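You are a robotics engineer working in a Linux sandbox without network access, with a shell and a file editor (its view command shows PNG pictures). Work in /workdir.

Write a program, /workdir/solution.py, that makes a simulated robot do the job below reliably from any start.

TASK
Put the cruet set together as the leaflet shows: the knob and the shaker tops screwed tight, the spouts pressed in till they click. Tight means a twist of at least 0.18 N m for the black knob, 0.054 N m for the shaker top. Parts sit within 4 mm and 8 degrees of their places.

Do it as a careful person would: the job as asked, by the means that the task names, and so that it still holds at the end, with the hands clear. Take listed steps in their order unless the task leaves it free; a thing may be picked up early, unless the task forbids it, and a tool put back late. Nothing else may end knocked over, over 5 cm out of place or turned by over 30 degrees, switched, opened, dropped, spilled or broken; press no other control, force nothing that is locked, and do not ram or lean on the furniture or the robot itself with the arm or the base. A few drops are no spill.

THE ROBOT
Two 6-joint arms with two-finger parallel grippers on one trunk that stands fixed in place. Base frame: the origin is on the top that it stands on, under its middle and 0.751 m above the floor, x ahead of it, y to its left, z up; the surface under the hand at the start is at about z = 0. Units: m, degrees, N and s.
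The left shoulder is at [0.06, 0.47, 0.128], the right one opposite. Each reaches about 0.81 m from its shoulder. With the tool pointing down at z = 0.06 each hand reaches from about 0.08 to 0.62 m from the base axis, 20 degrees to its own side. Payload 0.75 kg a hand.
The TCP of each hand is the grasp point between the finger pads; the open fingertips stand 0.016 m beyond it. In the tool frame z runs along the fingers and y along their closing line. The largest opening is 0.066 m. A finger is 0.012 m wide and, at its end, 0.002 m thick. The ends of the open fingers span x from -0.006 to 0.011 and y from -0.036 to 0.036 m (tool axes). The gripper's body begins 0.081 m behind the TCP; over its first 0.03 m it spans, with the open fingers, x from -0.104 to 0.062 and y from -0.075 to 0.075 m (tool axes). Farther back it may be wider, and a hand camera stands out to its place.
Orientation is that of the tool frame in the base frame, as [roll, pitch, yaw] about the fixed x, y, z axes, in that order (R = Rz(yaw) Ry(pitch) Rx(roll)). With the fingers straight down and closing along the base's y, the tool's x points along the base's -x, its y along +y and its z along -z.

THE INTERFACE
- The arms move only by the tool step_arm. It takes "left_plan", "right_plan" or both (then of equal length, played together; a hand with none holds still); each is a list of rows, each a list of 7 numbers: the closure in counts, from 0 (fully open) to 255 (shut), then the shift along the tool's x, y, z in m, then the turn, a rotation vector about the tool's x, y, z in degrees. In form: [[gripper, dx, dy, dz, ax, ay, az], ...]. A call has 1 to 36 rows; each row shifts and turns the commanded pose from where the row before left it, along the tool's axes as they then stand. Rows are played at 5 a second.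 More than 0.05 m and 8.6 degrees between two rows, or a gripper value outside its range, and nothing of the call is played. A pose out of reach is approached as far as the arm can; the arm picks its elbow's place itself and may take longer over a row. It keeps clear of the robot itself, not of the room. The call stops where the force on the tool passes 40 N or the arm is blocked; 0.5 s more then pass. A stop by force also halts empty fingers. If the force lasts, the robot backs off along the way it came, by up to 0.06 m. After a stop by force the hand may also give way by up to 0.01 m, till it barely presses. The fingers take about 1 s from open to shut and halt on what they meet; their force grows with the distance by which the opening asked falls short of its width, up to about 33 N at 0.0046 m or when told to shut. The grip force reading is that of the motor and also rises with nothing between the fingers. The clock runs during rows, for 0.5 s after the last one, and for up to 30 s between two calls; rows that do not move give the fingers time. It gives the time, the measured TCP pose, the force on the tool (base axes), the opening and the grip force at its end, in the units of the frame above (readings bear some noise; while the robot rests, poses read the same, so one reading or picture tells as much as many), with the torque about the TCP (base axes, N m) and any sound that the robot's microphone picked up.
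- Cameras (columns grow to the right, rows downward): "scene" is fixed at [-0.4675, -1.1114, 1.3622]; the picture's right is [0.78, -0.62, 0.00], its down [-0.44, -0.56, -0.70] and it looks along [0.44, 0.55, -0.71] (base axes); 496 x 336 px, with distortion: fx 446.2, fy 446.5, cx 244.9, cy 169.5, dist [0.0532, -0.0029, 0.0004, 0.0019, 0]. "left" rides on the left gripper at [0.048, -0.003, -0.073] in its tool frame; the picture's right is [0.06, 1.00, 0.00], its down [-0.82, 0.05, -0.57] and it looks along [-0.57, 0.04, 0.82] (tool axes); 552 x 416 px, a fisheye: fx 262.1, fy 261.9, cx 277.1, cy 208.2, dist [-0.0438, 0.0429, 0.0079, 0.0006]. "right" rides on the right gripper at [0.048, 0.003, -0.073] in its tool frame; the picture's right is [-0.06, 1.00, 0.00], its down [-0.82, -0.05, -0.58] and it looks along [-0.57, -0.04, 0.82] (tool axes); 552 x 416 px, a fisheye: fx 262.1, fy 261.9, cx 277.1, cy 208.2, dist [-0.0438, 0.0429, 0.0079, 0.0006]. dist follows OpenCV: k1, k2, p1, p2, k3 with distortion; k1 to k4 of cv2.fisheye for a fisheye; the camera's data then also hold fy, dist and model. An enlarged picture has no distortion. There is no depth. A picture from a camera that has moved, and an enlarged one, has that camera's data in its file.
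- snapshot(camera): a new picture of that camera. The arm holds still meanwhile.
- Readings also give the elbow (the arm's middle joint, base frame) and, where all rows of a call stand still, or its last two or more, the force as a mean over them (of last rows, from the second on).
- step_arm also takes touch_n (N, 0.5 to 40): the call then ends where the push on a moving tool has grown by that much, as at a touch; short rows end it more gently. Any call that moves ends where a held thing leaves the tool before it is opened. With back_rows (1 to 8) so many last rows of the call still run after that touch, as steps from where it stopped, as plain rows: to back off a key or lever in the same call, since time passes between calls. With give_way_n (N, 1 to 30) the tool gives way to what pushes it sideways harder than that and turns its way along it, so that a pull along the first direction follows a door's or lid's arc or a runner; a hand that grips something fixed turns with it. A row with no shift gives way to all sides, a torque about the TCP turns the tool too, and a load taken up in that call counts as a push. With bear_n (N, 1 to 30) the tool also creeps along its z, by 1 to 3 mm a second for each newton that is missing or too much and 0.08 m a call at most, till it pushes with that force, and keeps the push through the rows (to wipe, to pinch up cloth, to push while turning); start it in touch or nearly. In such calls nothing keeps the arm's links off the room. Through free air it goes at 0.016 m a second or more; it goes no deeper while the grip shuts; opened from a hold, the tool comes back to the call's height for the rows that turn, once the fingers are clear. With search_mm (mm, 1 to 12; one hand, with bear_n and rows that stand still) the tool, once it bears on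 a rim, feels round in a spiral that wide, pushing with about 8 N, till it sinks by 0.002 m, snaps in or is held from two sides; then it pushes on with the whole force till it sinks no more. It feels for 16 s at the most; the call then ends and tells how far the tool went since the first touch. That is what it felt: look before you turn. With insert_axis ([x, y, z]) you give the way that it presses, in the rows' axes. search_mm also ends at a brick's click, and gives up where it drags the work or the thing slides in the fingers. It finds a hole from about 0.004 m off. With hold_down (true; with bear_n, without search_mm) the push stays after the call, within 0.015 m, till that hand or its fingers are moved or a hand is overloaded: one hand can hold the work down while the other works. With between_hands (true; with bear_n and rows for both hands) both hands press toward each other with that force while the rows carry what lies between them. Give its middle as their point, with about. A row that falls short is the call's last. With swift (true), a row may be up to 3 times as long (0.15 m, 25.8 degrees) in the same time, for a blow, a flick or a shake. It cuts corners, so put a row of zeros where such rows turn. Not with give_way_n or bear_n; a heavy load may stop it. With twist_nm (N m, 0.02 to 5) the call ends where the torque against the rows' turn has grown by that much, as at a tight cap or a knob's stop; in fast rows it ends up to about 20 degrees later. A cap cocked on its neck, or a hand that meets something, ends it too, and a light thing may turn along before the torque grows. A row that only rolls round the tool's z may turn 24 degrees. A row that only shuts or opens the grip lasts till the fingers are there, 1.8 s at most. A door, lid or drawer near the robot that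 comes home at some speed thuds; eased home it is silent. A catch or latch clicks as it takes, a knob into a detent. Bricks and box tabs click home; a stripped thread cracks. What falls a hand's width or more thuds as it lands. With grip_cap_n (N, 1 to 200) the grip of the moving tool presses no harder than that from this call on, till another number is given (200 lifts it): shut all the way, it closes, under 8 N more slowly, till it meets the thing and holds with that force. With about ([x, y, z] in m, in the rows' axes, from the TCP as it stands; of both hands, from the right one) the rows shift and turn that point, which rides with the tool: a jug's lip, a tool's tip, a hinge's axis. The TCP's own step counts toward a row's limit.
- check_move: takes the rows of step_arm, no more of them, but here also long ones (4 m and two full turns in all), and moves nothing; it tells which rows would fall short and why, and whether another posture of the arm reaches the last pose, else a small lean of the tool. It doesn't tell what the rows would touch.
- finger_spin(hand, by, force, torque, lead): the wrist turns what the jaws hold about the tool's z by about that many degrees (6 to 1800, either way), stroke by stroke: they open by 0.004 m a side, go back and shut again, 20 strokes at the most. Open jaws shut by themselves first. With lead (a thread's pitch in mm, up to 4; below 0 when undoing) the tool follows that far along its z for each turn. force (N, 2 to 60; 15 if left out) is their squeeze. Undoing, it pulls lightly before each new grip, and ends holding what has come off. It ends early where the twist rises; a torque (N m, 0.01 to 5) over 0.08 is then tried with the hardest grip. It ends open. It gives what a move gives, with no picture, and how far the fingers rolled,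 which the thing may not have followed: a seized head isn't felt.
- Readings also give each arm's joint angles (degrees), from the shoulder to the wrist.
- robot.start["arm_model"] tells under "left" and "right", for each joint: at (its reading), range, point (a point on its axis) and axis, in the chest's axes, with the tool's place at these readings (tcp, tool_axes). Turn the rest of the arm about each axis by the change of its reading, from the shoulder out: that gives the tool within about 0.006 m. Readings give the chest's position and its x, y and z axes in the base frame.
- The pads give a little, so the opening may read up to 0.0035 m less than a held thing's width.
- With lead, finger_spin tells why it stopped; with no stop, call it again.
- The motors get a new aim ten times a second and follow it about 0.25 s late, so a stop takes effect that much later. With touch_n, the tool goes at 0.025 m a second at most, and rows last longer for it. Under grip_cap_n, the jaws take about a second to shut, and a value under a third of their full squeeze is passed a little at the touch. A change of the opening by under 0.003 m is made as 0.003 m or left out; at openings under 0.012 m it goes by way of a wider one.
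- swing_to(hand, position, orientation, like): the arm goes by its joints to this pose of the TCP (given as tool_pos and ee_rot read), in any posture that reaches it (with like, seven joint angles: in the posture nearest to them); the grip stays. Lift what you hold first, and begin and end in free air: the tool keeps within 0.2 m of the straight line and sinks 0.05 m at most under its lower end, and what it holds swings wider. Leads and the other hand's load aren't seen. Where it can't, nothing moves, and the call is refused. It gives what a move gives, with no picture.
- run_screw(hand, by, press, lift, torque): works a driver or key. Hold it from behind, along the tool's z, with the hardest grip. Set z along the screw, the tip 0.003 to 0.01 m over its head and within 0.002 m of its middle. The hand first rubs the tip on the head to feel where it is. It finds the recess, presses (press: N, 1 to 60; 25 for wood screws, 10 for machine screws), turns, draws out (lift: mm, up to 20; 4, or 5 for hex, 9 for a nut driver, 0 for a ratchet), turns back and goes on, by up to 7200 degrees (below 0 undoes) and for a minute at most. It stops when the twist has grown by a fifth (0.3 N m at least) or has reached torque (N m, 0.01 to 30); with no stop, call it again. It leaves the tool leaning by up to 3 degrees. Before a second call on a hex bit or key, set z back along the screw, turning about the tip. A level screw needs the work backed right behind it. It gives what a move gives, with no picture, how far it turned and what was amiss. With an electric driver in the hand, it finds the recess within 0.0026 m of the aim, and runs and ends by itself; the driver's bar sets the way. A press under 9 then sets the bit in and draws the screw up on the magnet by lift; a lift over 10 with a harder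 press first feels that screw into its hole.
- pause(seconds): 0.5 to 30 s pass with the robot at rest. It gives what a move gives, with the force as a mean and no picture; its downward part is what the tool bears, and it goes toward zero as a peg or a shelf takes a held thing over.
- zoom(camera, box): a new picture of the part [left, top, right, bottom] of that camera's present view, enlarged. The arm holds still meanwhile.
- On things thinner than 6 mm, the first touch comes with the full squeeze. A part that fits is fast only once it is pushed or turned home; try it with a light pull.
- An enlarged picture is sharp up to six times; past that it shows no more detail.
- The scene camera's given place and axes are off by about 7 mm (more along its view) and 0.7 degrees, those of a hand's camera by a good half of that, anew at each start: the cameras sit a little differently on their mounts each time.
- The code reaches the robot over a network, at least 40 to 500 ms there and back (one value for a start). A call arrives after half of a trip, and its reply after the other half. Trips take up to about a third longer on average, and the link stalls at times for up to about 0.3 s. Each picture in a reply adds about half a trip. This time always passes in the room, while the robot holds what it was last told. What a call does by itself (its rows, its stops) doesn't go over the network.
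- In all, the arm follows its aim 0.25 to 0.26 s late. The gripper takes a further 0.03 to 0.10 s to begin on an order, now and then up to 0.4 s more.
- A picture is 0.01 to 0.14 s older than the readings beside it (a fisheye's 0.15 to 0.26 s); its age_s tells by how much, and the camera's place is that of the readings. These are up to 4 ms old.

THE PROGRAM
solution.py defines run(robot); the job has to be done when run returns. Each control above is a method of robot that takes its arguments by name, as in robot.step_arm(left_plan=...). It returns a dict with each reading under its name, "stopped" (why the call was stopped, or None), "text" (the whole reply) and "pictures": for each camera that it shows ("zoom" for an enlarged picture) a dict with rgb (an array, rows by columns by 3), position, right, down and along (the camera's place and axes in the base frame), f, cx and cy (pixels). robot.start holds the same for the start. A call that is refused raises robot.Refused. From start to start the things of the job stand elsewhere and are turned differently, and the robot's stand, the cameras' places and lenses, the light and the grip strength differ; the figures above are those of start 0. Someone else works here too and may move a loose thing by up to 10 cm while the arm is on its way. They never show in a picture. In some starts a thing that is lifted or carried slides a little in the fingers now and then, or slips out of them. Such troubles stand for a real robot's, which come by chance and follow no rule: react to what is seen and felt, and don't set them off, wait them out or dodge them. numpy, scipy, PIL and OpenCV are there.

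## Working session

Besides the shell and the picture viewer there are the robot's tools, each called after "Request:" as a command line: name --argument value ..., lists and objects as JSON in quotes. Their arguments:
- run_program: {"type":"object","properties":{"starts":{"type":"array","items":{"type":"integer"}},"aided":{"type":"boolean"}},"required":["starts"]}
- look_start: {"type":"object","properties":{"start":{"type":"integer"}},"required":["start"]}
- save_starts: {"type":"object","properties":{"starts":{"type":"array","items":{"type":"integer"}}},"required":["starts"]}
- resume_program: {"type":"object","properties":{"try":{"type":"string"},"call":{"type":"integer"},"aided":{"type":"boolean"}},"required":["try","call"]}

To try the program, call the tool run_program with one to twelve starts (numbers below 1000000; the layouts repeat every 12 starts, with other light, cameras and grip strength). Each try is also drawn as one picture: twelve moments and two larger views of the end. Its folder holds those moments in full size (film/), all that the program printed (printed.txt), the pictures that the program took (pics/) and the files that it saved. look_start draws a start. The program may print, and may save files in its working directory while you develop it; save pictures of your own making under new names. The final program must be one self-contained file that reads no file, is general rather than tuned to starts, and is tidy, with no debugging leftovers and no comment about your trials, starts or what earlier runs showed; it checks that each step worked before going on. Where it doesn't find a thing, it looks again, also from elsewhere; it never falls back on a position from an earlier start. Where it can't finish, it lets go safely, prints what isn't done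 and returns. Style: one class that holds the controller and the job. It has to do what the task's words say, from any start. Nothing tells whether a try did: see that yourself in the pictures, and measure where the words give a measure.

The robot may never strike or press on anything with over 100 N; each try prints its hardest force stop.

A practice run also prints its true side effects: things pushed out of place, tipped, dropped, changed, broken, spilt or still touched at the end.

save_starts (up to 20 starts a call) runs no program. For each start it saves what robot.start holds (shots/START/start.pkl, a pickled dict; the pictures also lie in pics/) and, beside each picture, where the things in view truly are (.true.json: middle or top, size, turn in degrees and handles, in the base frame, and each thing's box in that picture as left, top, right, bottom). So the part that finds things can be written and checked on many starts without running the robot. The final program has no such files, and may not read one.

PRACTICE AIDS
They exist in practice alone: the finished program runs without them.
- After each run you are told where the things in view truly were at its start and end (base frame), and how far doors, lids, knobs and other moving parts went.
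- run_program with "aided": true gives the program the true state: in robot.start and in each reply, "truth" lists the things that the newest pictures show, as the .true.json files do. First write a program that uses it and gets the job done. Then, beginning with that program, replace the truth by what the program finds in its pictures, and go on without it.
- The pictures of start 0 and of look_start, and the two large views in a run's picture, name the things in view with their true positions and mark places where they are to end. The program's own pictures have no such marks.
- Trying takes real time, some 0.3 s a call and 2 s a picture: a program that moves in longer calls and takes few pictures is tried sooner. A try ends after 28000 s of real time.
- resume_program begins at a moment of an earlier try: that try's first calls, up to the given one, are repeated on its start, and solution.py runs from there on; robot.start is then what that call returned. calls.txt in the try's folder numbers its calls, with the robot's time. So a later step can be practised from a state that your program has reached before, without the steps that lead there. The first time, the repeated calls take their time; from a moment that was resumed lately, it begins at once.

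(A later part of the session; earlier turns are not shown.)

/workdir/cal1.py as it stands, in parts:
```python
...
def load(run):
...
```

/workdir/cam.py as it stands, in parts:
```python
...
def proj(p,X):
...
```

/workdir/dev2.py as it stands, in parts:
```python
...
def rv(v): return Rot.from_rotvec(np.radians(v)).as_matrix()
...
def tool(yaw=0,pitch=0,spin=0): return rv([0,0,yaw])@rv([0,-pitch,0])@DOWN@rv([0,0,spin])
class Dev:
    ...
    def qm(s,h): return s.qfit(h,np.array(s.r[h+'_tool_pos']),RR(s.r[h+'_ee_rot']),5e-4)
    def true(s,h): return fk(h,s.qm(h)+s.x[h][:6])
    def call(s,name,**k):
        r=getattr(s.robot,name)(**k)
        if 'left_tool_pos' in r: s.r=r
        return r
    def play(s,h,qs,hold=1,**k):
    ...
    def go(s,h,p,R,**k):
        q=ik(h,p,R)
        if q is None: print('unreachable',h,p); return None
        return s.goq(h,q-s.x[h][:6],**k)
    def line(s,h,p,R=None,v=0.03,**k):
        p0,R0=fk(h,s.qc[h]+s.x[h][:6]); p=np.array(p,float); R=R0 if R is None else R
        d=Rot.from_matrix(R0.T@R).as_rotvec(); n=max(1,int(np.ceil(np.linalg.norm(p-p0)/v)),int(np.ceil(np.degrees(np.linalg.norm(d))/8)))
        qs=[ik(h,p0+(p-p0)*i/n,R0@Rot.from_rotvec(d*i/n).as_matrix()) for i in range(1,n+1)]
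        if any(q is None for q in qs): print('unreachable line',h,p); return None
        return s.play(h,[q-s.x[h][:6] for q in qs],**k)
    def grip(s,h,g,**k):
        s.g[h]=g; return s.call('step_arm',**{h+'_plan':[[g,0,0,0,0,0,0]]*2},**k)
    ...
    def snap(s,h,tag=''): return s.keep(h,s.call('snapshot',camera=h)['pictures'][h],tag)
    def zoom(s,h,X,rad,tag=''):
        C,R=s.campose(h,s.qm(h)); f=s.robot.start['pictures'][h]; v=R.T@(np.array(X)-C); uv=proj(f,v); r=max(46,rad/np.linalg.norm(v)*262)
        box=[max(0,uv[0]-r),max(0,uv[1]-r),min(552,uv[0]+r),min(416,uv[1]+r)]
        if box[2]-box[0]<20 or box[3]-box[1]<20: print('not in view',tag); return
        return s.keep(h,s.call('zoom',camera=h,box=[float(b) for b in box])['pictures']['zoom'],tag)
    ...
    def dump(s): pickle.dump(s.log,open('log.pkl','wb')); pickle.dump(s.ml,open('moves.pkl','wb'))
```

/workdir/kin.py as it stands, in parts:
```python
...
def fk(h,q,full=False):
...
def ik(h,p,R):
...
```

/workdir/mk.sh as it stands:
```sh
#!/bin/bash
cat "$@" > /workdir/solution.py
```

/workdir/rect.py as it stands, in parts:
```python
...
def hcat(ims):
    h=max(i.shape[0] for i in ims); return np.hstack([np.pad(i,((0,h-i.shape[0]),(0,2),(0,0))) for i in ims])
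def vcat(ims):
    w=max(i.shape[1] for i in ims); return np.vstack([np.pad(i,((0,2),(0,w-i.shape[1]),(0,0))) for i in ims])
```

View /workdir/v/m.png

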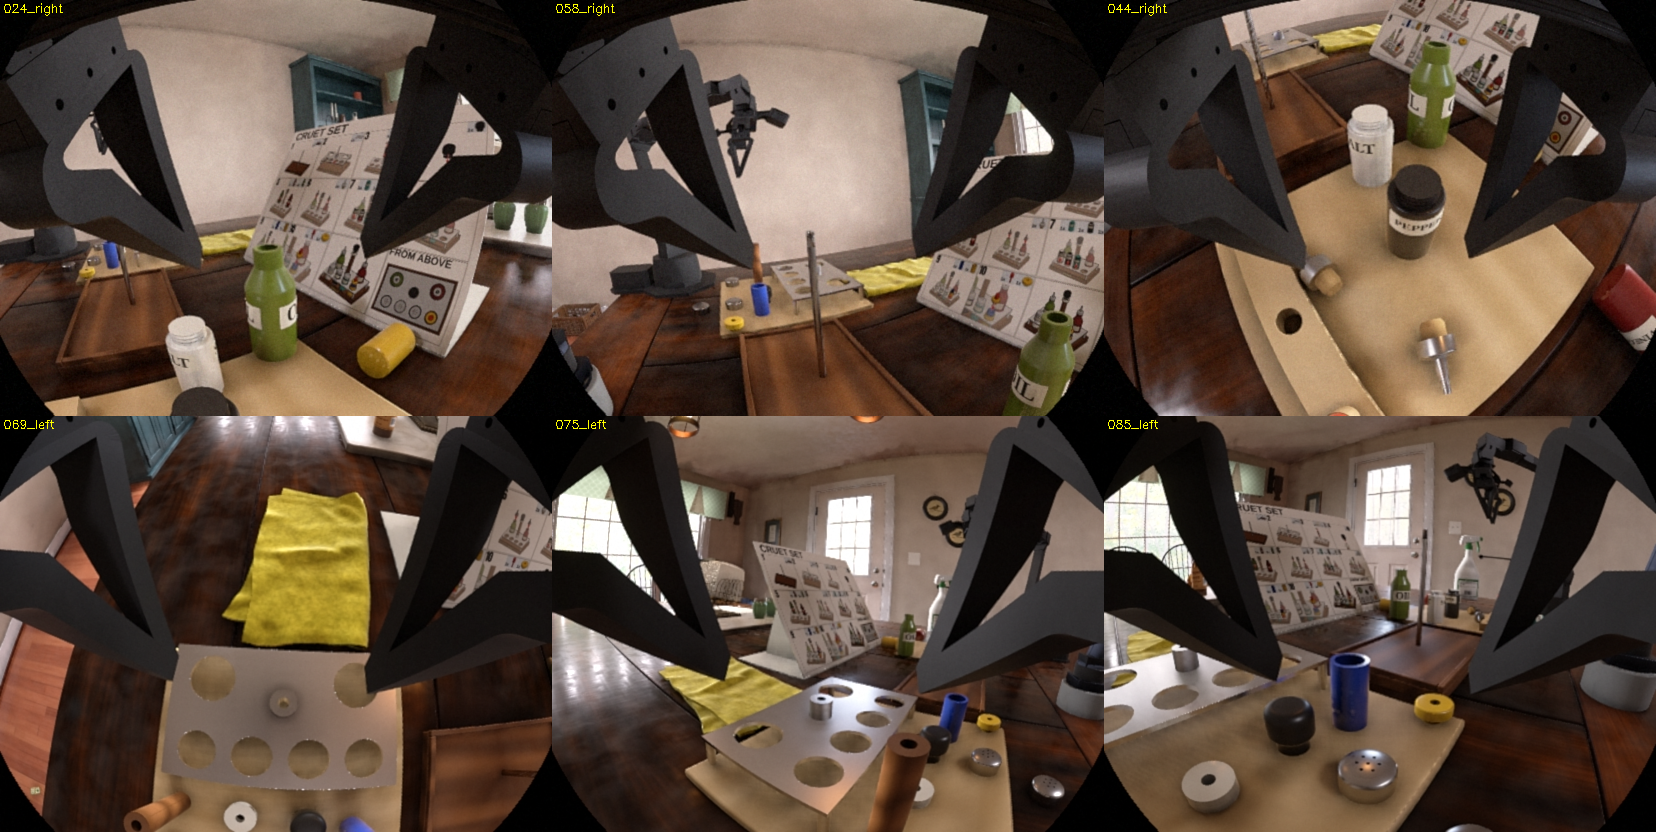

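View /workdir/v/m2.png

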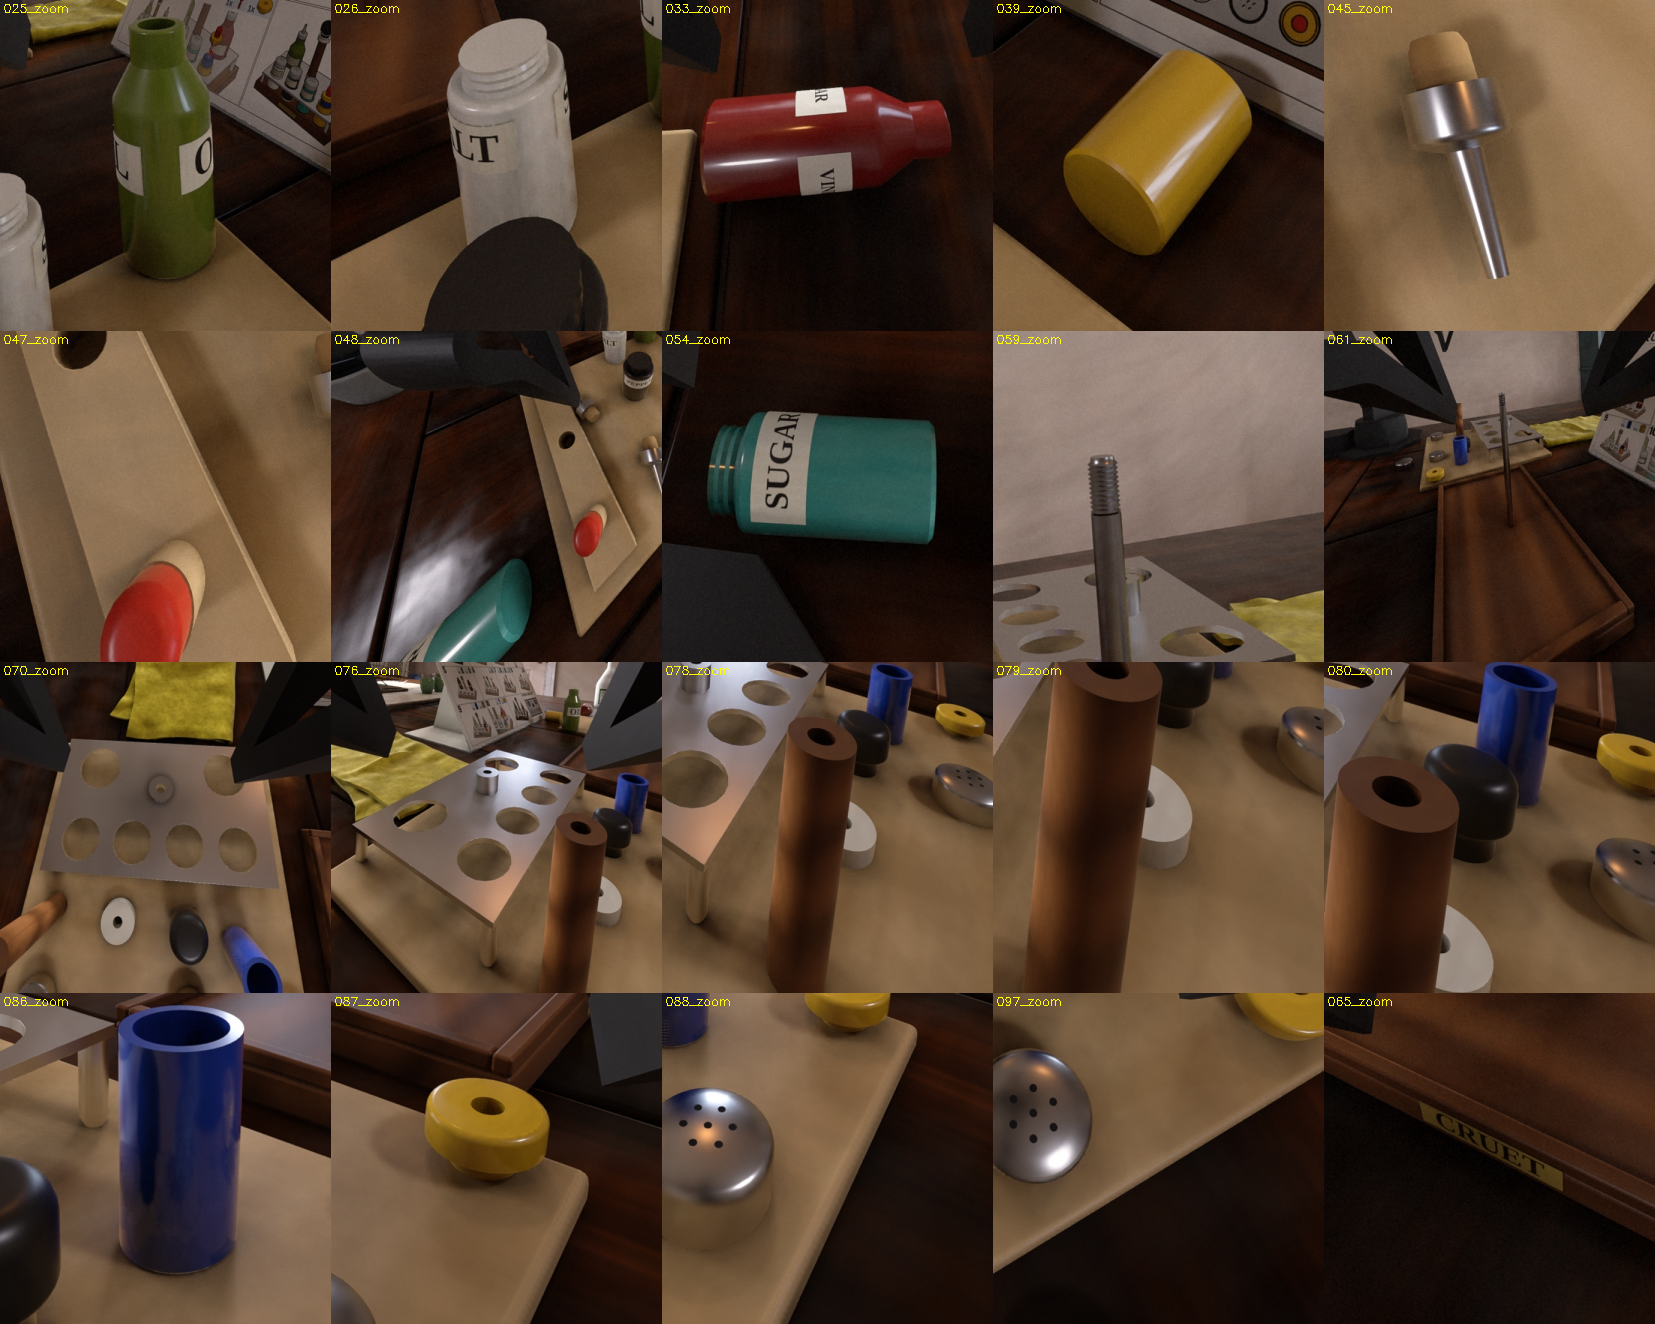

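```bash
cd /workdir; cat > e6.py <<'E'
np.set_printoptions(precision=2,suppress=True,linewidth=170)
def run(robot):
    d=Dev(robot,'/workdir/runs/007_start0/cal.pkl')
    f=open('out.txt','w')
    def P(*a): print(*a,file=f,flush=True)
    def rep(h,tag,r=None):
        p,R=d.true(h); pc,Rc=fk(h,d.qc[h]+d.x[h][:6])
        P(tag,'p',p*1e3,'p-cmd',(p-pc)*1e3,'dq',np.degrees(d.qm(h)-d.qc[h]),'F',d.r[h+'_ft_force'],'w',d.r[h+'_gripper_width'],d.r[h+'_finger_force'],'t',d.r['time_s'])
        if r: P('   ',r['stopped'],'|',r['text'][:400].replace('\n',' / '))
    def settle(h,p,R,n=6):
        qt=ik(h,np.array(p),R)-d.x[h][:6]
        for i in range(n):
            e=qt-d.qm(h); P('   settle',np.degrees(e),(d.true(h)[0]-p)*1e3)
            d.play(h,[d.qc[h]+e],hold=0)
    h='left'
    d.go('right',[0.30,-0.25,0.2],tool(80,35))
    R=tool(-45,0); rod=np.array([.294,.0066,0])+R[:,0]*-0.003
    d.line(h,rod+[0,0,.215],R); rep(h,'pre')
    settle(h,rod+[0,0,.215],R); rep(h,'settled')
    d.snap(h); d.zoom(h,rod+[0,0,.18],.02); d.snap('right')
    p0=fk(h,d.qc[h]+d.x[h][:6])[0]
    r=d.line(h,p0+[0,0,-.04],v=.01); rep(h,'down')
    r=d.grip(h,255); rep(h,'grip',r)
    d.zoom('right',rod+[0,0,.18],.04)
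    r=d.line(h,p0+[0,0,-.01],v=.005); rep(h,'lift',r); d.snap('right')
    Rc=fk(h,d.qc[h]+d.x[h][:6])[1]
    r=d.line(h,p0+[-.06,0.01,-.01],rv([0,0,-80])@Rc); rep(h,'turn',r); d.snap('right')
    p1=fk(h,d.qc[h]+d.x[h][:6])[0]
    r=d.line(h,p1+[0,0,-.06],v=.005,touch_n=6,hold=0); rep(h,'touch',r)
    r=d.call('pause',seconds=1); rep(h,'pause',r)
    r=d.grip(h,0);r=d.grip(h,0); rep(h,'open',r)
    p1=fk(h,d.qc[h]+d.x[h][:6])[0]
    r=d.line(h,p1+[0,0,.06],v=.01); rep(h,'up',r); d.snap('right')
    d.call('snapshot',camera='scene')
    d.dump()
E
./mk.sh kin.py cam.py dev2.py e6.py
```

```text
(no output)
```

Request:
run_program --starts '[0]' --aided true

```text
start 0: the program ran to its end; ended at 31 s after 27 calls; force stops 0; side effects: none; picture: runs/010_start0/film.png
truly, at the start (base frame, m): cruet stand middle [0.282, 0.007, 0.091], turned -92.0 degrees; holed rack middle [0.376, 0.29, 0.036], turned -90.0 degrees; wooden stem middle [0.274, 0.39, 0.058], turned -90.0 degrees; white collar middle [0.269, 0.325, 0.015], turned -90.0 degrees; oil bottle middle [0.419, -0.165, 0.064], turned 56.0 degrees; vinegar bottle middle [0.437, -0.453, 0.022], turned -177.0 degrees; salt caster middle [0.339, -0.18, 0.044], turned -75.0 degrees; pepper caster middle [0.324, -0.256, 0.044], turned 153.0 degrees; sugar caster middle [0.12, -0.344, 0.018], turned -87.0 degrees; mustard pot middle [0.49, -0.246, 0.018], turned -88.0 degrees; blue liner middle [0.257, 0.211, 0.037], turned 113.0 degrees; mustard lid middle [0.205, 0.168, 0.018], turned -93.0 degrees; mustard dipper middle [0.219, -0.34, 0.05], turned -90.0 degrees; black knob middle [0.269, 0.26, 0.027], turned -90.0 degrees; pouring spout middle [0.285, -0.339, 0.022], turned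 -114.0 degrees; pouring spout middle [0.251, -0.241, 0.022], turned 102.0 degrees
truly, at the end (base frame, m): cruet stand middle [0.229, 0.034, 0.091], turned -171.0 degrees; holed rack middle [0.376, 0.29, 0.036], turned -90.0 degrees; wooden stem middle [0.274, 0.39, 0.058], turned -90.0 degrees; white collar middle [0.269, 0.325, 0.015], turned -90.0 degrees; oil bottle middle [0.419, -0.165, 0.064], turned 56.0 degrees; vinegar bottle middle [0.437, -0.453, 0.022], turned -177.0 degrees; salt caster middle [0.339, -0.18, 0.044], turned -75.0 degrees; pepper caster middle [0.324, -0.256, 0.044], turned 153.0 degrees; sugar caster middle [0.12, -0.344, 0.018], turned -87.0 degrees; mustard pot middle [0.49, -0.246, 0.018], turned -88.0 degrees; blue liner middle [0.257, 0.211, 0.037], turned 113.0 degrees; mustard lid middle [0.205, 0.168, 0.018], turned -93.0 degrees; mustard dipper middle [0.219, -0.34, 0.05], turned -90.0 degrees; black knob middle [0.269, 0.26, 0.027], turned -90.0 degrees; pouring spout middle [0.285, -0.339, 0.022], turned -114.0 degrees; pouring spout middle [0.251, -0.241, 0.022], turned 102.0 degrees
STOP time_s: 24.0
left_tool_pos: [0.2313, 0.014, 0.1739]
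left_ee_rot: [-178.9, -0.9, 52.0]
left_ft_force: [-2.0, 4.4, -6.2]
left_ft_torque: [-0.31, -0.19, -0.01]
left_gripper_width: 0.0076
left_finger_force: 33.2
left_joint angles: [69.5, 27.7, 0.0, 60.9, -0.2, 92.9, -58.5]
left_elbow: [0.127, 0.2899, 0.3659]
right_tool_pos: [0.3014, -0.2483, 0.1925]
right_ee_rot: [-179.6, 34.1, -98.9]
right_ft_force: [0.3, 0.2, 0.8]
right_ft_torque: [-0.03, -0.03, -0.01]
right_gripper_width: 0.066
right_finger_force: 0.1
right_joint angles: [26.6, -19.1, 0.0, 123.3, 32.1, 58.4, -67.3]
right_elbow: [0.0219, -0.489, 0.4309]
left joints allow a turn about the tool's z of: [110.0, -230.0]
chest position: [0.0, 0.0, 0.1279]
chest axes: [[1.0, 0.0, 0.0], [0.0, 1.0, 0.0], [0.0, 0.0, 1.0]]
stopped in row 8 (left hand): the force on the tool changed by as much as was asked; the commanded pose now lies on the row's line, as far along as the tool got
```

```bash
cd /workdir; cat runs/010_start0/out.txt; ls runs/010_start0/pics
```

```text
pre p [298.15   5.67 207.82] p-cmd [ 2.03  1.19 -7.18] dq [ 0.29  1.08 -0.53 -0.08  0.77 -0.05] F [-2.6, 4.1, -2.7] w 0.066 0.1 t 7.2
   settle [-0.29 -1.08  0.53  0.08 -0.77  0.05] [ 2.03  1.19 -7.18]
   settle [ 0.06 -1.09 -0.44 -0.    0.51 -0.07] [  0.65  -2.42 -12.21]
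   settle [ 0.13 -0.06 -0.38 -0.03  0.22 -0.05] [-0.88 -0.61 -2.44]
   settle [ 0.1  -0.04 -0.18 -0.02 -0.17 -0.11] [-1.18  0.37 -1.23]
   settle [ 0.13  0.28  0.19 -0.02  0.27  0.2 ] [-0.59 -1.27  3.5 ]
   settle [-0.03  0.29  0.06  0.06  0.24  0.03] [ 0.32 -0.4   2.93]
settled p [296.25   5.75 217.34] p-cmd [  0.7   -2.31 -14.23] dq [-0.06  1.4   0.31  0.05 -0.16 -0.01] F [2.0, -4.9, 1.5] w 0.066 0.1 t 12.2
down p [295.7    6.93 172.69] p-cmd [  0.15  -1.13 -18.88] dq [-0.06  2.14 -0.1   0.05  0.35 -0.05] F [3.2, -5.7, 1.3] w 0.066 0.1 t 14.6
grip p [292.31   5.14 172.49] p-cmd [ -3.24  -2.92 -19.08] dq [-0.42  2.12 -0.03 -0.11  0.27 -0.09] F [0.9, -2.2, -0.6] w 0.0076 32.9 t 16.4
    None | time_s: 16.4 / left_tool_pos: [0.2932, 0.0025, 0.171] / left_ee_rot: [178.5, 0.3, 132.3] / left_ft_force: [0.9, -2.2, -0.6] / left_mean force: [1.08, -2.78, 0.27] / left_ft_torque: [-0.13, 0.01, 0.0] / left_gripper_width: 0.0076 / left_finger_force: 32.9 / left_joint angles: [64.1, 36.1, 0.0, 47.1, -1.6, 96.9, 16.1] / left_elbow: [0.158, 0.268, 0.335] / right_tool_pos: [0.3015, -0.2488, 0.1922] / right_ee_rot: [-179.5,
lift p [294.66   8.38 207.76] p-cmd [ -0.89   0.32 -13.8 ] dq [-0.06  1.03  0.89 -0.04  0.12  0.09] F [-3.4, 4.7, -8.3] w 0.0076 32.7 t 18.6
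    None | time_s: 18.6 / left_tool_pos: [0.2955, 0.0056, 0.2063] / left_ee_rot: [178.5, 0.7, 132.7] / left_ft_force: [-3.4, 4.7, -8.3] / left_ft_torque: [-0.09, -0.1, 0.0] / left_gripper_width: 0.0076 / left_finger_force: 32.7 / left_joint angles: [63.7, 37.5, 0.0, 37.8, -1.6, 104.5, 15.9] / left_elbow: [0.162, 0.2642, 0.3299] / right_tool_pos: [0.3015, -0.2488, 0.1922] / right_ee_rot: [-179.5, 34.0, -99.0] / right_ft_force: [2.
turn p [236.62  15.6  196.53] p-cmd [  1.07  -2.46 -25.03] dq [-0.05  2.75  0.33  0.14  0.09 -0.36] F [2.3, -5.8, -3.4] w 0.0076 32.8 t 21.6
    None | time_s: 21.6 / left_tool_pos: [0.2376, 0.013, 0.1949] / left_ee_rot: [-178.3, -1.2, 53.0] / left_ft_force: [2.3, -5.8, -3.4] / left_ft_torque: [-0.03, -0.05, 0.03] / left_gripper_width: 0.0076 / left_finger_force: 32.8 / left_joint angles: [68.8, 29.5, 0.0, 53.9, -0.2, 98.7, -58.2] / left_elbow: [0.1319, 0.2839, 0.36] / right_tool_pos: [0.3015, -0.2488, 0.1922] / right_ee_rot: [-179.5, 34.0, -99.0] / right_ft_force: [1
touch p [230.28  16.5  175.5 ] p-cmd [-5.27 -1.56 13.93] dq [-0.71  1.96 -5.83  0.16  6.39 -0.37] F [-2.0, 4.4, -6.2] w 0.0076 33.2 t 24.0
    stopped in row 8 (left hand): the force on the tool changed by as much as was asked; the commanded pose now lies on the row's line, as far along as the tool got | time_s: 24.0 / left_tool_pos: [0.2313, 0.014, 0.1739] / left_ee_rot: [-178.9, -0.9, 52.0] / left_ft_force: [-2.0, 4.4, -6.2] / left_ft_torque: [-0.31, -0.19, -0.01] / left_gripper_width: 0.0076 / left_finger_force: 33.2 / left_joint angles: [69.5, 27.7, 0.0, 60.9, -0.2, 92.9, -58.5] / left_elbow: [0.127, 0.2899, 0.3659] / right_tool_pos: [0.3014, -0.2483, 0.1925] / right_ee_rot: [-179.6, 34.1, -98.9] / right_ft_force: 
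pause p [230.28  16.5  175.5 ] p-cmd [-5.27 -1.56 13.93] dq [-0.71  1.96 -5.83  0.16  6.39 -0.37] F [-2.3, 3.5, -5.9] w 0.0076 33.1 t 25.6
    None | time_s: 25.6 / left_tool_pos: [0.2313, 0.014, 0.1739] / left_ee_rot: [-178.9, -0.9, 52.0] / left_ft_force: [-2.3, 3.5, -5.9] / left_mean force: [-1.41, 3.81, -5.6] / left_ft_torque: [-0.27, -0.18, -0.04] / left_gripper_width: 0.0076 / left_finger_force: 33.1 / left_joint angles: [69.5, 27.7, 0.0, 60.9, -0.2, 92.9, -58.5] / left_elbow: [0.127, 0.2899, 0.3659] / right_tool_pos: [0.3014, -0.2483, 0.1925] / right_ee_rot: [
open p [231.98  17.19 176.7 ] p-cmd [-3.57 -0.87 15.13] dq [-0.51  1.97 -6.07  0.2   6.63 -0.72] F [-0.8, 1.5, 0.5] w 0.0655 0.1 t 28.2
    None | time_s: 28.2 / left_tool_pos: [0.233, 0.0147, 0.1751] / left_ee_rot: [-178.9, -0.9, 52.6] / left_ft_force: [-0.8, 1.5, 0.5] / left_mean force: [-0.73, 2.08, -0.55] / left_ft_torque: [0.03, 0.04, 0.02] / left_gripper_width: 0.0655 / left_finger_force: 0.1 / left_joint angles: [69.3, 27.7, 0.0, 60.6, -0.3, 93.1, -58.2] / left_elbow: [0.1281, 0.29, 0.366] / right_tool_pos: [0.3014, -0.2483, 0.1925] / right_ee_rot: [-179.6
up p [233.02  15.9  238.66] p-cmd [-2.52 -2.16 17.09] dq [-0.49  3.65 -9.43  0.26  7.84 -0.45] F [-2.2, 3.9, -2.3] w 0.0655 0.0 t 30.3
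    None | time_s: 30.3 / left_tool_pos: [0.2339, 0.0131, 0.2371] / left_ee_rot: [-179.3, -0.7, 52.7] / left_ft_force: [-2.2, 3.9, -2.3] / left_ft_torque: [-0.09, -0.01, -0.03] / left_gripper_width: 0.0655 / left_finger_force: 0.0 / left_joint angles: [69.3, 30.4, 0.0, 44.1, -0.3, 106.4, -58.1] / left_elbow: [0.132, 0.2801, 0.3572] / right_tool_pos: [0.3014, -0.2483, 0.1925] / right_ee_rot: [-179.6, 34.1, -98.9] / right_ft_force:
000_left.json
000_left.png
000_right.json
000_right.png
000_scene.json
000_scene.png
013_left.json
013_left.png
014_zoom.json
014_zoom.png
015_right.json
015_right.png
019_zoom.json
019_zoom.png
021_right.json
021_right.png
024_right.json
024_right.png
031_right.json
031_right.png
032_scene.json
032_scene.png
```

```bash
cd /workdir; cat > e7.py <<'E'
np.set_printoptions(precision=2,suppress=True,linewidth=170)
def run(robot):
    d=Dev(robot,'/workdir/runs/007_start0/cal.pkl')
    for h in d.x: d.x[h]=d.x[h]*0
    L=[]
    def step(tag,h,qs,hold=0):
        d.play(h,qs,hold=hold); L.append((tag,h,d.qc[h].copy(),d.qm(h),np.r_[d.r[h+'_ft_force'],d.r[h+'_ft_torque']],d.r['time_s']))
    h='left'
    d.go('right',[0.30,-0.3,0.28],tool(0,0))
    d.go(h,[.25,.06,.27],tool(-45,30),hold=2)
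    q0=d.qc[h].copy()
    for i in range(3): step('rest',h,[q0],hold=3)
    o=np.radians(np.ones(6))
    for k in list(range(1,21))+list(range(19,-5,-1)): step('ramp',h,[q0+o*.1*k])
    rng=np.random.default_rng(1)
    for k in range(8):
        step('off',h,[q0+o*2*np.sign(rng.normal(size=6))])
        step('dither',h,[q0+o*a for a in (1.5,-1.2,1.0,-.8,.6,-.45,.3,-.2,.1,0)],hold=1)
    for k in range(6):
        step('off',h,[q0-o*2])
        step('fast',h,[q0],hold=1)
    for k in range(6):
        step('off',h,[q0-o*2])
        step('slow',h,[q0-o*a for a in(1,.5,.3,.2,.1,0)],hold=1)
    for k in range(6):
        step('off',h,[q0+o*2])
        step('slow-',h,[q0+o*a for a in(1,.5,.3,.2,.1,0)],hold=1)
    pickle.dump(L,open('L.pkl','wb'))
E
./mk.sh kin.py cam.py dev2.py e7.py
```

```text
(no output)
```

Request:
run_program --starts '[0,6]'

```text
start 0: the program crashed; ended at 48 s after 53 calls; force stops 0; side effects: none; picture: runs/011_start0/film.png
truly, at the start (base frame, m): cruet stand middle [0.282, 0.007, 0.091], turned -92.0 degrees; holed rack middle [0.376, 0.29, 0.036], turned -90.0 degrees; wooden stem middle [0.274, 0.39, 0.058], turned -90.0 degrees; white collar middle [0.269, 0.325, 0.015], turned -90.0 degrees; oil bottle middle [0.419, -0.165, 0.064], turned 56.0 degrees; vinegar bottle middle [0.437, -0.453, 0.022], turned -177.0 degrees; salt caster middle [0.339, -0.18, 0.044], turned -75.0 degrees; pepper caster middle [0.324, -0.256, 0.044], turned 153.0 degrees; sugar caster middle [0.12, -0.344, 0.018], turned -87.0 degrees; mustard pot middle [0.49, -0.246, 0.018], turned -88.0 degrees; blue liner middle [0.257, 0.211, 0.037], turned 113.0 degrees; mustard lid middle [0.205, 0.168, 0.018], turned -93.0 degrees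; mustard dipper middle [0.219, -0.34, 0.05], turned -90.0 degrees; black knob middle [0.269, 0.26, 0.027], turned -90.0 degrees; pouring spout middle [0.285, -0.339, 0.022], turned -114.0 degrees; pouring spout middle [0.251, -0.241, 0.022], turned 102.0 degrees
truly, at the end (base frame, m): cruet stand middle [0.267, 0.0, 0.091], turned -92.0 degrees; holed rack middle [0.376, 0.29, 0.036], turned -90.0 degrees; wooden stem middle [0.274, 0.39, 0.058], turned -90.0 degrees; white collar middle [0.269, 0.325, 0.015], turned -90.0 degrees; oil bottle middle [0.419, -0.165, 0.064], turned 56.0 degrees; vinegar bottle middle [0.437, -0.453, 0.022], turned -177.0 degrees; salt caster middle [0.339, -0.18, 0.044], turned -75.0 degrees; pepper caster middle [0.324, -0.256, 0.044], turned 153.0 degrees; sugar caster middle [0.12, -0.344, 0.018], turned -87.0 degrees; mustard pot middle [0.49, -0.246, 0.018], turned -88.0 degrees; blue liner middle [0.257, 0.211, 0.037], turned 113.0 degrees; mustard lid middle [0.205, 0.168, 0.018], turned -93.0 degrees; mustard dipper middle [0.219, -0.34, 0.05], turned -90.0 degrees; black knob middle [0.269, 0.26, 0.027], turned -90.0 degrees; pouring spout middle [0.285, -0.339, 0.022], turned -114.0 degrees; pouring spout middle [0.251, -0.241, 0.022], turned 102.0 degrees
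Traceback (most recent call last):
  File "solution.py", line 150, in run
    step('dither',h,[q0+o*a for a in (1.5,-1.2,1.0,-.8,.6,-.45,.3,-.2,.1,0)],hold=1)
    ~~~~^^^^^^^^^^^^^^^^^^^^^^^^^^^^^^^^^^^^^^^^^^^^^^^^^^^^^^^^^^^^^^^^^^^^^^^^^^^^
  File "solution.py", line 139, in step
    d.play(h,qs,hold=hold); L.append((tag,h,d.qc[h].copy(),d.qm(h),np.r_[d.r[h+'_ft_force'],d.r[h+'_ft_torque']],d.r['time_s']))
    ~~~~~~^^^^^^^^^^^^^^^^
  File "solution.py", line 92, in play
    r=s.call('step_arm',**{h+'_plan':rows[i:i+36]},**k)
  File "solution.py", line 83, in call
    r=getattr(s.robot,name)(**k)
Refused: row 2 steps farther than a row can; nothing moved

start 6: the program crashed; ended at 53 s after 53 calls; force stops 0; side effects: none; picture: runs/011_start6/film.png
truly, at the start (base frame, m): cruet stand middle [0.309, 0.0, 0.091], turned -90.0 degrees; holed rack middle [0.376, 0.29, 0.036], turned -90.0 degrees; wooden stem middle [0.274, 0.39, 0.058], turned -90.0 degrees; white collar middle [0.258, 0.282, 0.015], turned -91.0 degrees; oil bottle middle [0.434, -0.208, 0.064], turned 3.0 degrees; vinegar bottle middle [0.437, -0.372, 0.064], turned -140.0 degrees; salt caster middle [0.287, -0.2, 0.044], turned -105.0 degrees; pepper caster middle [0.345, -0.254, 0.044], turned 169.0 degrees; sugar caster middle [0.303, -0.339, 0.044], turned -94.0 degrees; mustard pot middle [0.399, -0.271, 0.033], turned -94.0 degrees; blue liner middle [0.274, 0.19, 0.037], turned -90.0 degrees; mustard lid middle [0.185, 0.204, 0.018], turned -39.0 degrees; mustard dipper middle [0.214, -0.327, 0.05], turned -94.0 degrees; black knob middle [0.173, 0.121, 0.017], turned -8.0 degrees; pouring spout middle [0.136, -0.262, 0.012], turned 11.0 degrees; pouring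 spout middle [0.249, -0.324, 0.022], turned 76.0 degrees
truly, at the end (base frame, m): cruet stand middle [0.309, 0.0, 0.091], turned -90.0 degrees; holed rack middle [0.376, 0.29, 0.036], turned -90.0 degrees; wooden stem middle [0.274, 0.39, 0.058], turned -90.0 degrees; white collar middle [0.258, 0.282, 0.015], turned -91.0 degrees; oil bottle middle [0.434, -0.208, 0.064], turned 3.0 degrees; vinegar bottle middle [0.437, -0.372, 0.064], turned -140.0 degrees; salt caster middle [0.287, -0.2, 0.044], turned -105.0 degrees; pepper caster middle [0.345, -0.254, 0.044], turned 169.0 degrees; sugar caster middle [0.303, -0.339, 0.044], turned -94.0 degrees; mustard pot middle [0.399, -0.271, 0.033], turned -94.0 degrees; blue liner middle [0.274, 0.19, 0.037], turned -90.0 degrees; mustard lid middle [0.185, 0.204, 0.018], turned -39.0 degrees; mustard dipper middle [0.214, -0.327, 0.05], turned -94.0 degrees; black knob middle [0.173, 0.121, 0.017], turned -8.0 degrees; pouring spout middle [0.136, -0.262, 0.012], turned 11.0 degrees; pouring spout middle [0.249, -0.324, 0.022], turned 76.0 degrees
Traceback (most recent call last):
  File "solution.py", line 150, in run
    step('dither',h,[q0+o*a for a in (1.5,-1.2,1.0,-.8,.6,-.45,.3,-.2,.1,0)],hold=1)
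    ~~~~^^^^^^^^^^^^^^^^^^^^^^^^^^^^^^^^^^^^^^^^^^^^^^^^^^^^^^^^^^^^^^^^^^^^^^^^^^^^
  File "solution.py", line 139, in step
    d.play(h,qs,hold=hold); L.append((tag,h,d.qc[h].copy(),d.qm(h),np.r_[d.r[h+'_ft_force'],d.r[h+'_ft_torque']],d.r['time_s']))
    ~~~~~~^^^^^^^^^^^^^^^^
  File "solution.py", line 92, in play
    r=s.call('step_arm',**{h+'_plan':rows[i:i+36]},**k)
  File "solution.py", line 83, in call
    r=getattr(s.robot,name)(**k)
Refused: row 2 steps farther than a row can; nothing moved
```

```bash
cd /workdir; python3 - <<'E'
import pickle,numpy as np
import matplotlib; matplotlib.use('Agg'); import matplotlib.pyplot as plt
np.set_printoptions(precision=2,suppress=True,linewidth=170)
fig,ax=plt.subplots(2,6,figsize=(18,6))
for k,s in enumerate((0,6)):
    L=pickle.load(open(f'runs/011_start{s}/L.pkl','rb')); q0=L[0][2]
    print(np.degrees(q0))
    R=[l for l in L if l[0] in('rest','ramp')]
    for j in range(6): ax[k,j].plot([np.degrees(l[2][j]-q0[j]) for l in R],[np.degrees(l[3][j]-q0[j]) for l in R],'.-'); ax[k,j].grid()
    for t in('rest','dither','fast','slow','slow-'):
        e=np.array([np.degrees(l[3]-l[2]) for l in L if l[0]==t]); print(s,t,e.mean(0),e.std(0))
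plt.tight_layout(); plt.savefig('v/m.png',dpi=80)
E
```

```text
Traceback (most recent call last):
  File "<stdin>", line 2, in <module>
ModuleNotFoundError: No module named 'matplotlib'
```

```bash
cd /workdir; sed -i 's/d.go(h,\[.25,.06,.27\],tool(-45,30),hold=2)/d.line(h,[.26,.1,.29]); d.go(h,[.25,.08,.28],tool(-45,30),hold=2)/; s/(1.5,-1.2,1.0,-.8,.6,-.45,.3,-.2,.1,0)/(.9,-.9,.75,-.6,.5,-.4,.3,-.2,.1,0)/; s/q0+o\*2\*np.sign/q0+o*1.5*np.sign/; s/q0-o\*2/q0-o*1.8/g; s/q0+o\*2\]/q0+o*1.8]/' e7.py; sed -i "s/    pickle.dump(L,open('L.pkl','wb'))//; s/        d.play(h,qs,hold=hold); L.append(\(.*\))$/        d.play(h,qs,hold=hold); L.append(\1); pickle.dump(L,open('L.pkl','wb'))/" e7.py; ./mk.sh kin.py cam.py dev2.py e7.py; grep -n "pickle.dump(L" e7.py; python3 -c "import numba" ; python3 -c "import torch"; which gcc cc g++; python3 -c "import cv2,scipy,numpy;print(cv2.__version__,scipy.__version__,numpy.__version__)"
```

```text
7:        d.play(h,qs,hold=hold); L.append((tag,h,d.qc[h].copy(),d.qm(h),np.r_[d.r[h+'_ft_force'],d.r[h+'_ft_torque']],d.r['time_s'])); pickle.dump(L,open('L.pkl','wb'))
4.12.0 1.16.1 2.3.5Traceback (most recent call last):
  File "<string>", line 1, in <module>
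    import numba
ModuleNotFoundError: No module named 'numba'
Traceback (most recent call last):
  File "<string>", line 1, in <module>
    import torch
ModuleNotFoundError: No module named 'torch'
which: no gcc in (/usr/local/sbin:/usr/local/bin:/usr/sbin:/usr/bin:/sbin:/bin)
which: no cc in (/usr/local/sbin:/usr/local/bin:/usr/sbin:/usr/bin:/sbin:/bin)
which: no g++ in (/usr/local/sbin:/usr/local/bin:/usr/sbin:/usr/bin:/sbin:/bin)
```

Request:
run_program --starts '[0]'

```text
start 0: the program ran to its end; ended at 124 s after 104 calls; force stops 0; side effects: none; picture: runs/012_start0/film.png
truly, at the start (base frame, m): cruet stand middle [0.282, 0.007, 0.091], turned -92.0 degrees; holed rack middle [0.376, 0.29, 0.036], turned -90.0 degrees; wooden stem middle [0.274, 0.39, 0.058], turned -90.0 degrees; white collar middle [0.269, 0.325, 0.015], turned -90.0 degrees; oil bottle middle [0.419, -0.165, 0.064], turned 56.0 degrees; vinegar bottle middle [0.437, -0.453, 0.022], turned -177.0 degrees; salt caster middle [0.339, -0.18, 0.044], turned -75.0 degrees; pepper caster middle [0.324, -0.256, 0.044], turned 153.0 degrees; sugar caster middle [0.12, -0.344, 0.018], turned -87.0 degrees; mustard pot middle [0.49, -0.246, 0.018], turned -88.0 degrees; blue liner middle [0.257, 0.211, 0.037], turned 113.0 degrees; mustard lid middle [0.205, 0.168, 0.018], turned -93.0 degrees; mustard dipper middle [0.219, -0.34, 0.05], turned -90.0 degrees; black knob middle [0.269, 0.26, 0.027], turned -90.0 degrees; pouring spout middle [0.285, -0.339, 0.022], turned -114.0 degrees; pouring spout middle [0.251, -0.241, 0.022], turned 102.0 degrees
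truly, at the end (base frame, m): cruet stand middle [0.282, 0.007, 0.091], turned -92.0 degrees; holed rack middle [0.376, 0.29, 0.036], turned -90.0 degrees; wooden stem middle [0.274, 0.39, 0.058], turned -90.0 degrees; white collar middle [0.269, 0.325, 0.015], turned -90.0 degrees; oil bottle middle [0.419, -0.165, 0.064], turned 56.0 degrees; vinegar bottle middle [0.437, -0.453, 0.022], turned -177.0 degrees; salt caster middle [0.339, -0.18, 0.044], turned -75.0 degrees; pepper caster middle [0.324, -0.256, 0.044], turned 153.0 degrees; sugar caster middle [0.12, -0.344, 0.018], turned -87.0 degrees; mustard pot middle [0.49, -0.246, 0.018], turned -88.0 degrees; blue liner middle [0.257, 0.211, 0.037], turned 113.0 degrees; mustard lid middle [0.205, 0.168, 0.018], turned -93.0 degrees; mustard dipper middle [0.219, -0.34, 0.05], turned -90.0 degrees; black knob middle [0.269, 0.26, 0.027], turned -90.0 degrees; pouring spout middle [0.285, -0.339, 0.022], turned -114.0 degrees; pouring spout middle [0.251, -0.241, 0.022], turned 102.0 degrees
```

```bash
cd /workdir; python3 - <<'E'
import pickle,numpy as np
np.set_printoptions(precision=2,suppress=True,linewidth=170)
L=pickle.load(open(f'runs/012_start0/L.pkl','rb')); q0=L[0][2]
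print(np.degrees(q0))
for l in L:
    if l[0] in('rest','ramp'): print('%.1f'%np.degrees(l[2][0]-q0[0]),np.degrees(l[3]-q0))
for t in('rest','dither','fast','slow','slow-'):
    e=np.array([np.degrees(l[3]-l[2]) for l in L if l[0]==t]); print(t,e.mean(0),e.std(0))
E
```

```text
[-69.5   -3.37  89.16  13.02  67.04 -26.69]
0.0 [ 0.11  1.42  0.14 -0.14  0.37 -0.23]
0.0 [ 0.11  1.42  0.14 -0.14  0.37 -0.23]
0.0 [ 0.11  1.42  0.14 -0.14  0.37 -0.23]
0.1 [ 0.1   1.36  0.27 -0.13  0.18 -0.01]
0.2 [0.08 1.39 0.35 0.05 0.52 0.08]
0.3 [0.28 1.36 0.53 0.05 0.34 0.29]
0.4 [0.37 1.35 0.56 0.17 0.53 0.4 ]
0.5 [0.37 1.38 0.63 0.21 0.54 0.48]
0.6 [0.45 1.4  0.92 0.39 0.51 0.59]
0.7 [0.59 1.36 1.07 0.49 0.56 0.77]
0.8 [0.6  1.37 1.1  0.59 0.84 0.66]
0.9 [0.83 1.33 1.14 0.62 0.86 0.99]
1.0 [1.03 1.34 1.24 0.6  0.86 1.18]
1.1 [1.12 1.37 1.47 0.69 0.85 1.18]
1.2 [1.26 1.33 1.73 0.78 0.86 1.44]
1.3 [1.24 1.35 1.97 0.99 0.85 1.17]
1.4 [1.32 1.67 1.94 1.08 1.33 1.56]
1.5 [1.37 1.65 1.97 1.2  1.37 1.56]
1.6 [1.53 1.69 2.14 1.22 1.35 1.57]
1.7 [1.59 1.78 2.16 1.59 1.36 1.75]
1.8 [1.64 2.06 2.15 1.59 1.55 1.66]
1.9 [1.82 2.26 2.26 1.59 1.86 1.97]
2.0 [1.95 2.27 2.39 1.59 1.91 2.08]
1.9 [1.96 2.27 2.38 1.6  1.91 2.08]
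1.8 [1.93 2.27 2.4  1.67 1.89 1.95]
1.7 [1.78 2.27 2.39 1.61 1.88 1.84]
1.6 [1.74 2.25 2.4  1.63 1.64 1.67]
1.5 [1.65 2.25 2.4  1.62 1.65 1.48]
1.4 [1.39 2.24 2.29 1.6  1.69 1.28]
1.3 [1.36 2.24 2.24 1.4  1.25 1.25]
1.2 [1.34 2.25 1.95 1.37 1.42 1.27]
1.1 [1.34 2.26 1.9  1.   1.14 1.01]
1.0 [1.15 2.29 1.89 1.   1.03 0.87]
0.9 [1.1  2.27 1.88 0.6  0.91 1.17]
0.8 [1.03 2.1  1.89 0.6  0.71 0.91]
0.7 [0.93 2.08 1.77 0.59 0.72 0.87]
0.6 [0.84 1.96 1.62 0.62 0.65 0.56]
0.5 [0.51 1.97 1.54 0.6  0.68 0.28]
0.4 [0.49 1.75 1.52 0.48 0.56 0.45]
0.3 [0.42 1.66 1.48 0.49 0.54 0.19]
0.2 [0.34 1.56 1.39 0.48 0.37 0.17]
0.1 [ 0.2   1.36  1.13 -0.04 -0.07  0.26]
0.0 [ 0.16  1.35  1.13 -0.1  -0.06  0.06]
-0.1 [ 0.04  1.36  0.63 -0.12  0.16 -0.03]
-0.2 [ 0.01  1.33  0.54 -0.21  0.26 -0.11]
-0.3 [-0.21  1.11  0.55 -0.22  0.02 -0.09]
-0.4 [-0.45  0.84  0.47 -0.22 -0.15 -0.54]
rest [ 0.11  1.42  0.14 -0.14  0.37 -0.23] [0. 0. 0. 0. 0. 0.]
dither [-0.02  0.68  0.53 -0.12  0.16 -0.  ] [0.09 0.2  0.25 0.08 0.06 0.13]
fast [-0.13  0.45 -0.03 -0.27 -0.04 -0.11] [0.16 0.08 0.15 0.18 0.22 0.19]
slow [ 0.01  0.44  0.03 -0.34 -0.18  0.13] [0.1  0.08 0.11 0.11 0.18 0.09]
slow- [ 0.38  1.8   0.77 -0.16  0.18  0.19] [0.05 0.1  0.09 0.1  0.14 0.11]
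```

```bash
cd /workdir; cat > lagfit.py <<'E'
import pickle,numpy as np
from kin import *
from scipy.optimize import least_squares
np.set_printoptions(precision=3,suppress=True,linewidth=170)
M=pickle.load(open('runs/009_start0/moves.pkl','rb'))+pickle.load(open('runs/010_start0/moves.pkl','rb'))[:9]
D=[]
for h,q0,qs,qm,F in M:
    path=np.vstack([q0,qs]); st=np.zeros(6)
    back=path[::-1]-path[-1]
    for j in range(6):
        k=np.where(abs(back[:,j])>np.radians(1.6))[0]
        if len(k) and (np.sign(back[k[0],j])*back[:k[0]+1,j]).min()>-np.radians(.05): st[j]=-np.sign(back[k[0],j])
    p,R,A,P=fk(h,qm,True)
    pts=[P[2],P[3],P[3]+.1*R[:,2]]
    T=np.array([-np.cross(A,x-P)[:,2]*(np.arange(6)<n) for x,n in zip(pts,(2,3,6))]).T*9.81
    D.append((h,st,T,np.degrees(qm-path[-1])))
print(len(D))
S=np.array([d[1] for d in D]);T=np.array([d[2] for d in D]);E=np.array([d[3] for d in D]);H=np.array([d[0]=='left' for d in D])
KP=np.array([43,265,227,10.4,37.1,10.4])
def model(x):
    tau=np.degrees(T@x[:3]/KP)*x[3:9]
    return tau-S*(x[9:15]+x[15:21]*abs(tau))
x0=np.r_[.8,.5,.8,np.ones(6),np.full(6,.3),np.full(6,.1)]
r=least_squares(lambda x:np.r_[((model(x)-E)*(S!=0)).ravel()/.15,(x[3:9]-1)/np.array([.1,.01,1,1,1,.1]),(x[15:]-.1)/.3],x0)
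x=r.x; print(x[:3],x[3:9],x[9:15],x[15:],sep='\n')
e=(E-model(x))
for j in range(6):
    print(j,[ '%s %d n%d %.2f+-%.2f'%('L' if hh else 'R',s,m.sum(),e[m,j].mean(),e[m,j].std()) for hh in(1,0) for s in(1,-1) for m in [(S[:,j]==s)&(H==hh)] if m.sum()])
E
python3 lagfit.py
```

```text
43
[0.787 0.32  0.521]
[1.    1.    0.952 0.193 0.239 1.   ]
[0.24  0.284 0.464 0.25  0.24  0.178]
[ 0.1    0.325  0.047  0.017 -0.149  0.1  ]
0 ['L 1 n5 0.00+-0.30', 'L -1 n2 0.23+-0.27', 'R 1 n4 -0.08+-0.26', 'R -1 n6 -0.13+-0.17']
1 ['L 1 n7 0.00+-0.35', 'L -1 n7 0.02+-0.12', 'R 1 n9 -0.00+-0.11', 'R -1 n11 -0.01+-0.15']
2 ['L 1 n8 0.09+-0.18', 'L -1 n5 0.16+-0.51', 'R 1 n12 -0.06+-0.18', 'R -1 n8 -0.10+-0.33']
3 ['L 1 n4 -0.17+-0.32', 'L -1 n3 0.18+-0.41', 'R 1 n7 0.08+-0.25', 'R -1 n6 -0.11+-0.10']
4 ['L 1 n4 -0.10+-0.28', 'L -1 n10 -0.15+-0.34', 'R 1 n10 -0.14+-0.32', 'R -1 n11 -0.04+-0.19']
5 ['L 1 n8 -0.04+-0.39', 'L -1 n6 0.32+-0.40', 'R 1 n7 0.22+-0.27', 'R -1 n8 -0.09+-0.33']
```

```bash
cd /workdir; python3 - <<'E'
import pickle,numpy as np,cv2
from cal1 import *
from rect import *
V,mount=load('007_start0'); x,mount,P=pickle.load(open('runs/007_start0/cal.pkl','rb'))
for v,p in zip(V,P): v['p']['C'],v['p']['R']=p
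pickle.dump([v['p'] for v in V],open('v/views007.pkl','wb'))
def best(X,n=3):
    s=[]
    for i,v in enumerate(V):
        p=v['p']; uv=proj(p,(np.array(X)-p['C'])@p['R'])
        s.append((np.hypot((uv[0]-277)/2,uv[1]-120),i))
    return [i for _,i in sorted(s)[:n]]
ims=[]
for X in ([0,0,.1],[.06,.47,.05],[.06,-.47,.05],[.6,0,.15]):
    b=best(X); print(X,b,[np.round(V[i]['p']['C'],2) for i in b])
    ims.append(hcat([V[i]['p']['rgb'][::-1,::-1,::-1] for i in b]))
cv2.imwrite('v/m.png',cv2.resize(vcat(ims),None,fx=.8,fy=.8,interpolation=cv2.INTER_AREA))
E
```

```text
left [ 48.41  -2.72 -74.25] [-28.08 -26.42  83.62]
right [ 47.67   2.52 -72.42] [-26.9  -28.51  90.19]
[0, 0, 0.1] [5, 2, 26] [array([0.29, 0.05, 0.29]), array([0.3 , 0.05, 0.32]), array([ 0.28, -0.07,  0.34])]
[0.06, 0.47, 0.05] [37, 33, 25] [array([ 0.32, -0.4 ,  0.26]), array([ 0.32, -0.26,  0.32]), array([ 0.25, -0.07,  0.32])]
[0.06, -0.47, 0.05] [43, 31, 28] [array([ 0.16, -0.32,  0.31]), array([ 0.16, -0.16,  0.32]), array([ 0.15, -0.18,  0.3 ])]
[0.6, 0, 0.15] [15, 13, 27] [array([0.38, 0.07, 0.23]), array([0.44, 0.1 , 0.25]), array([0.24, 0.02, 0.31])]
```

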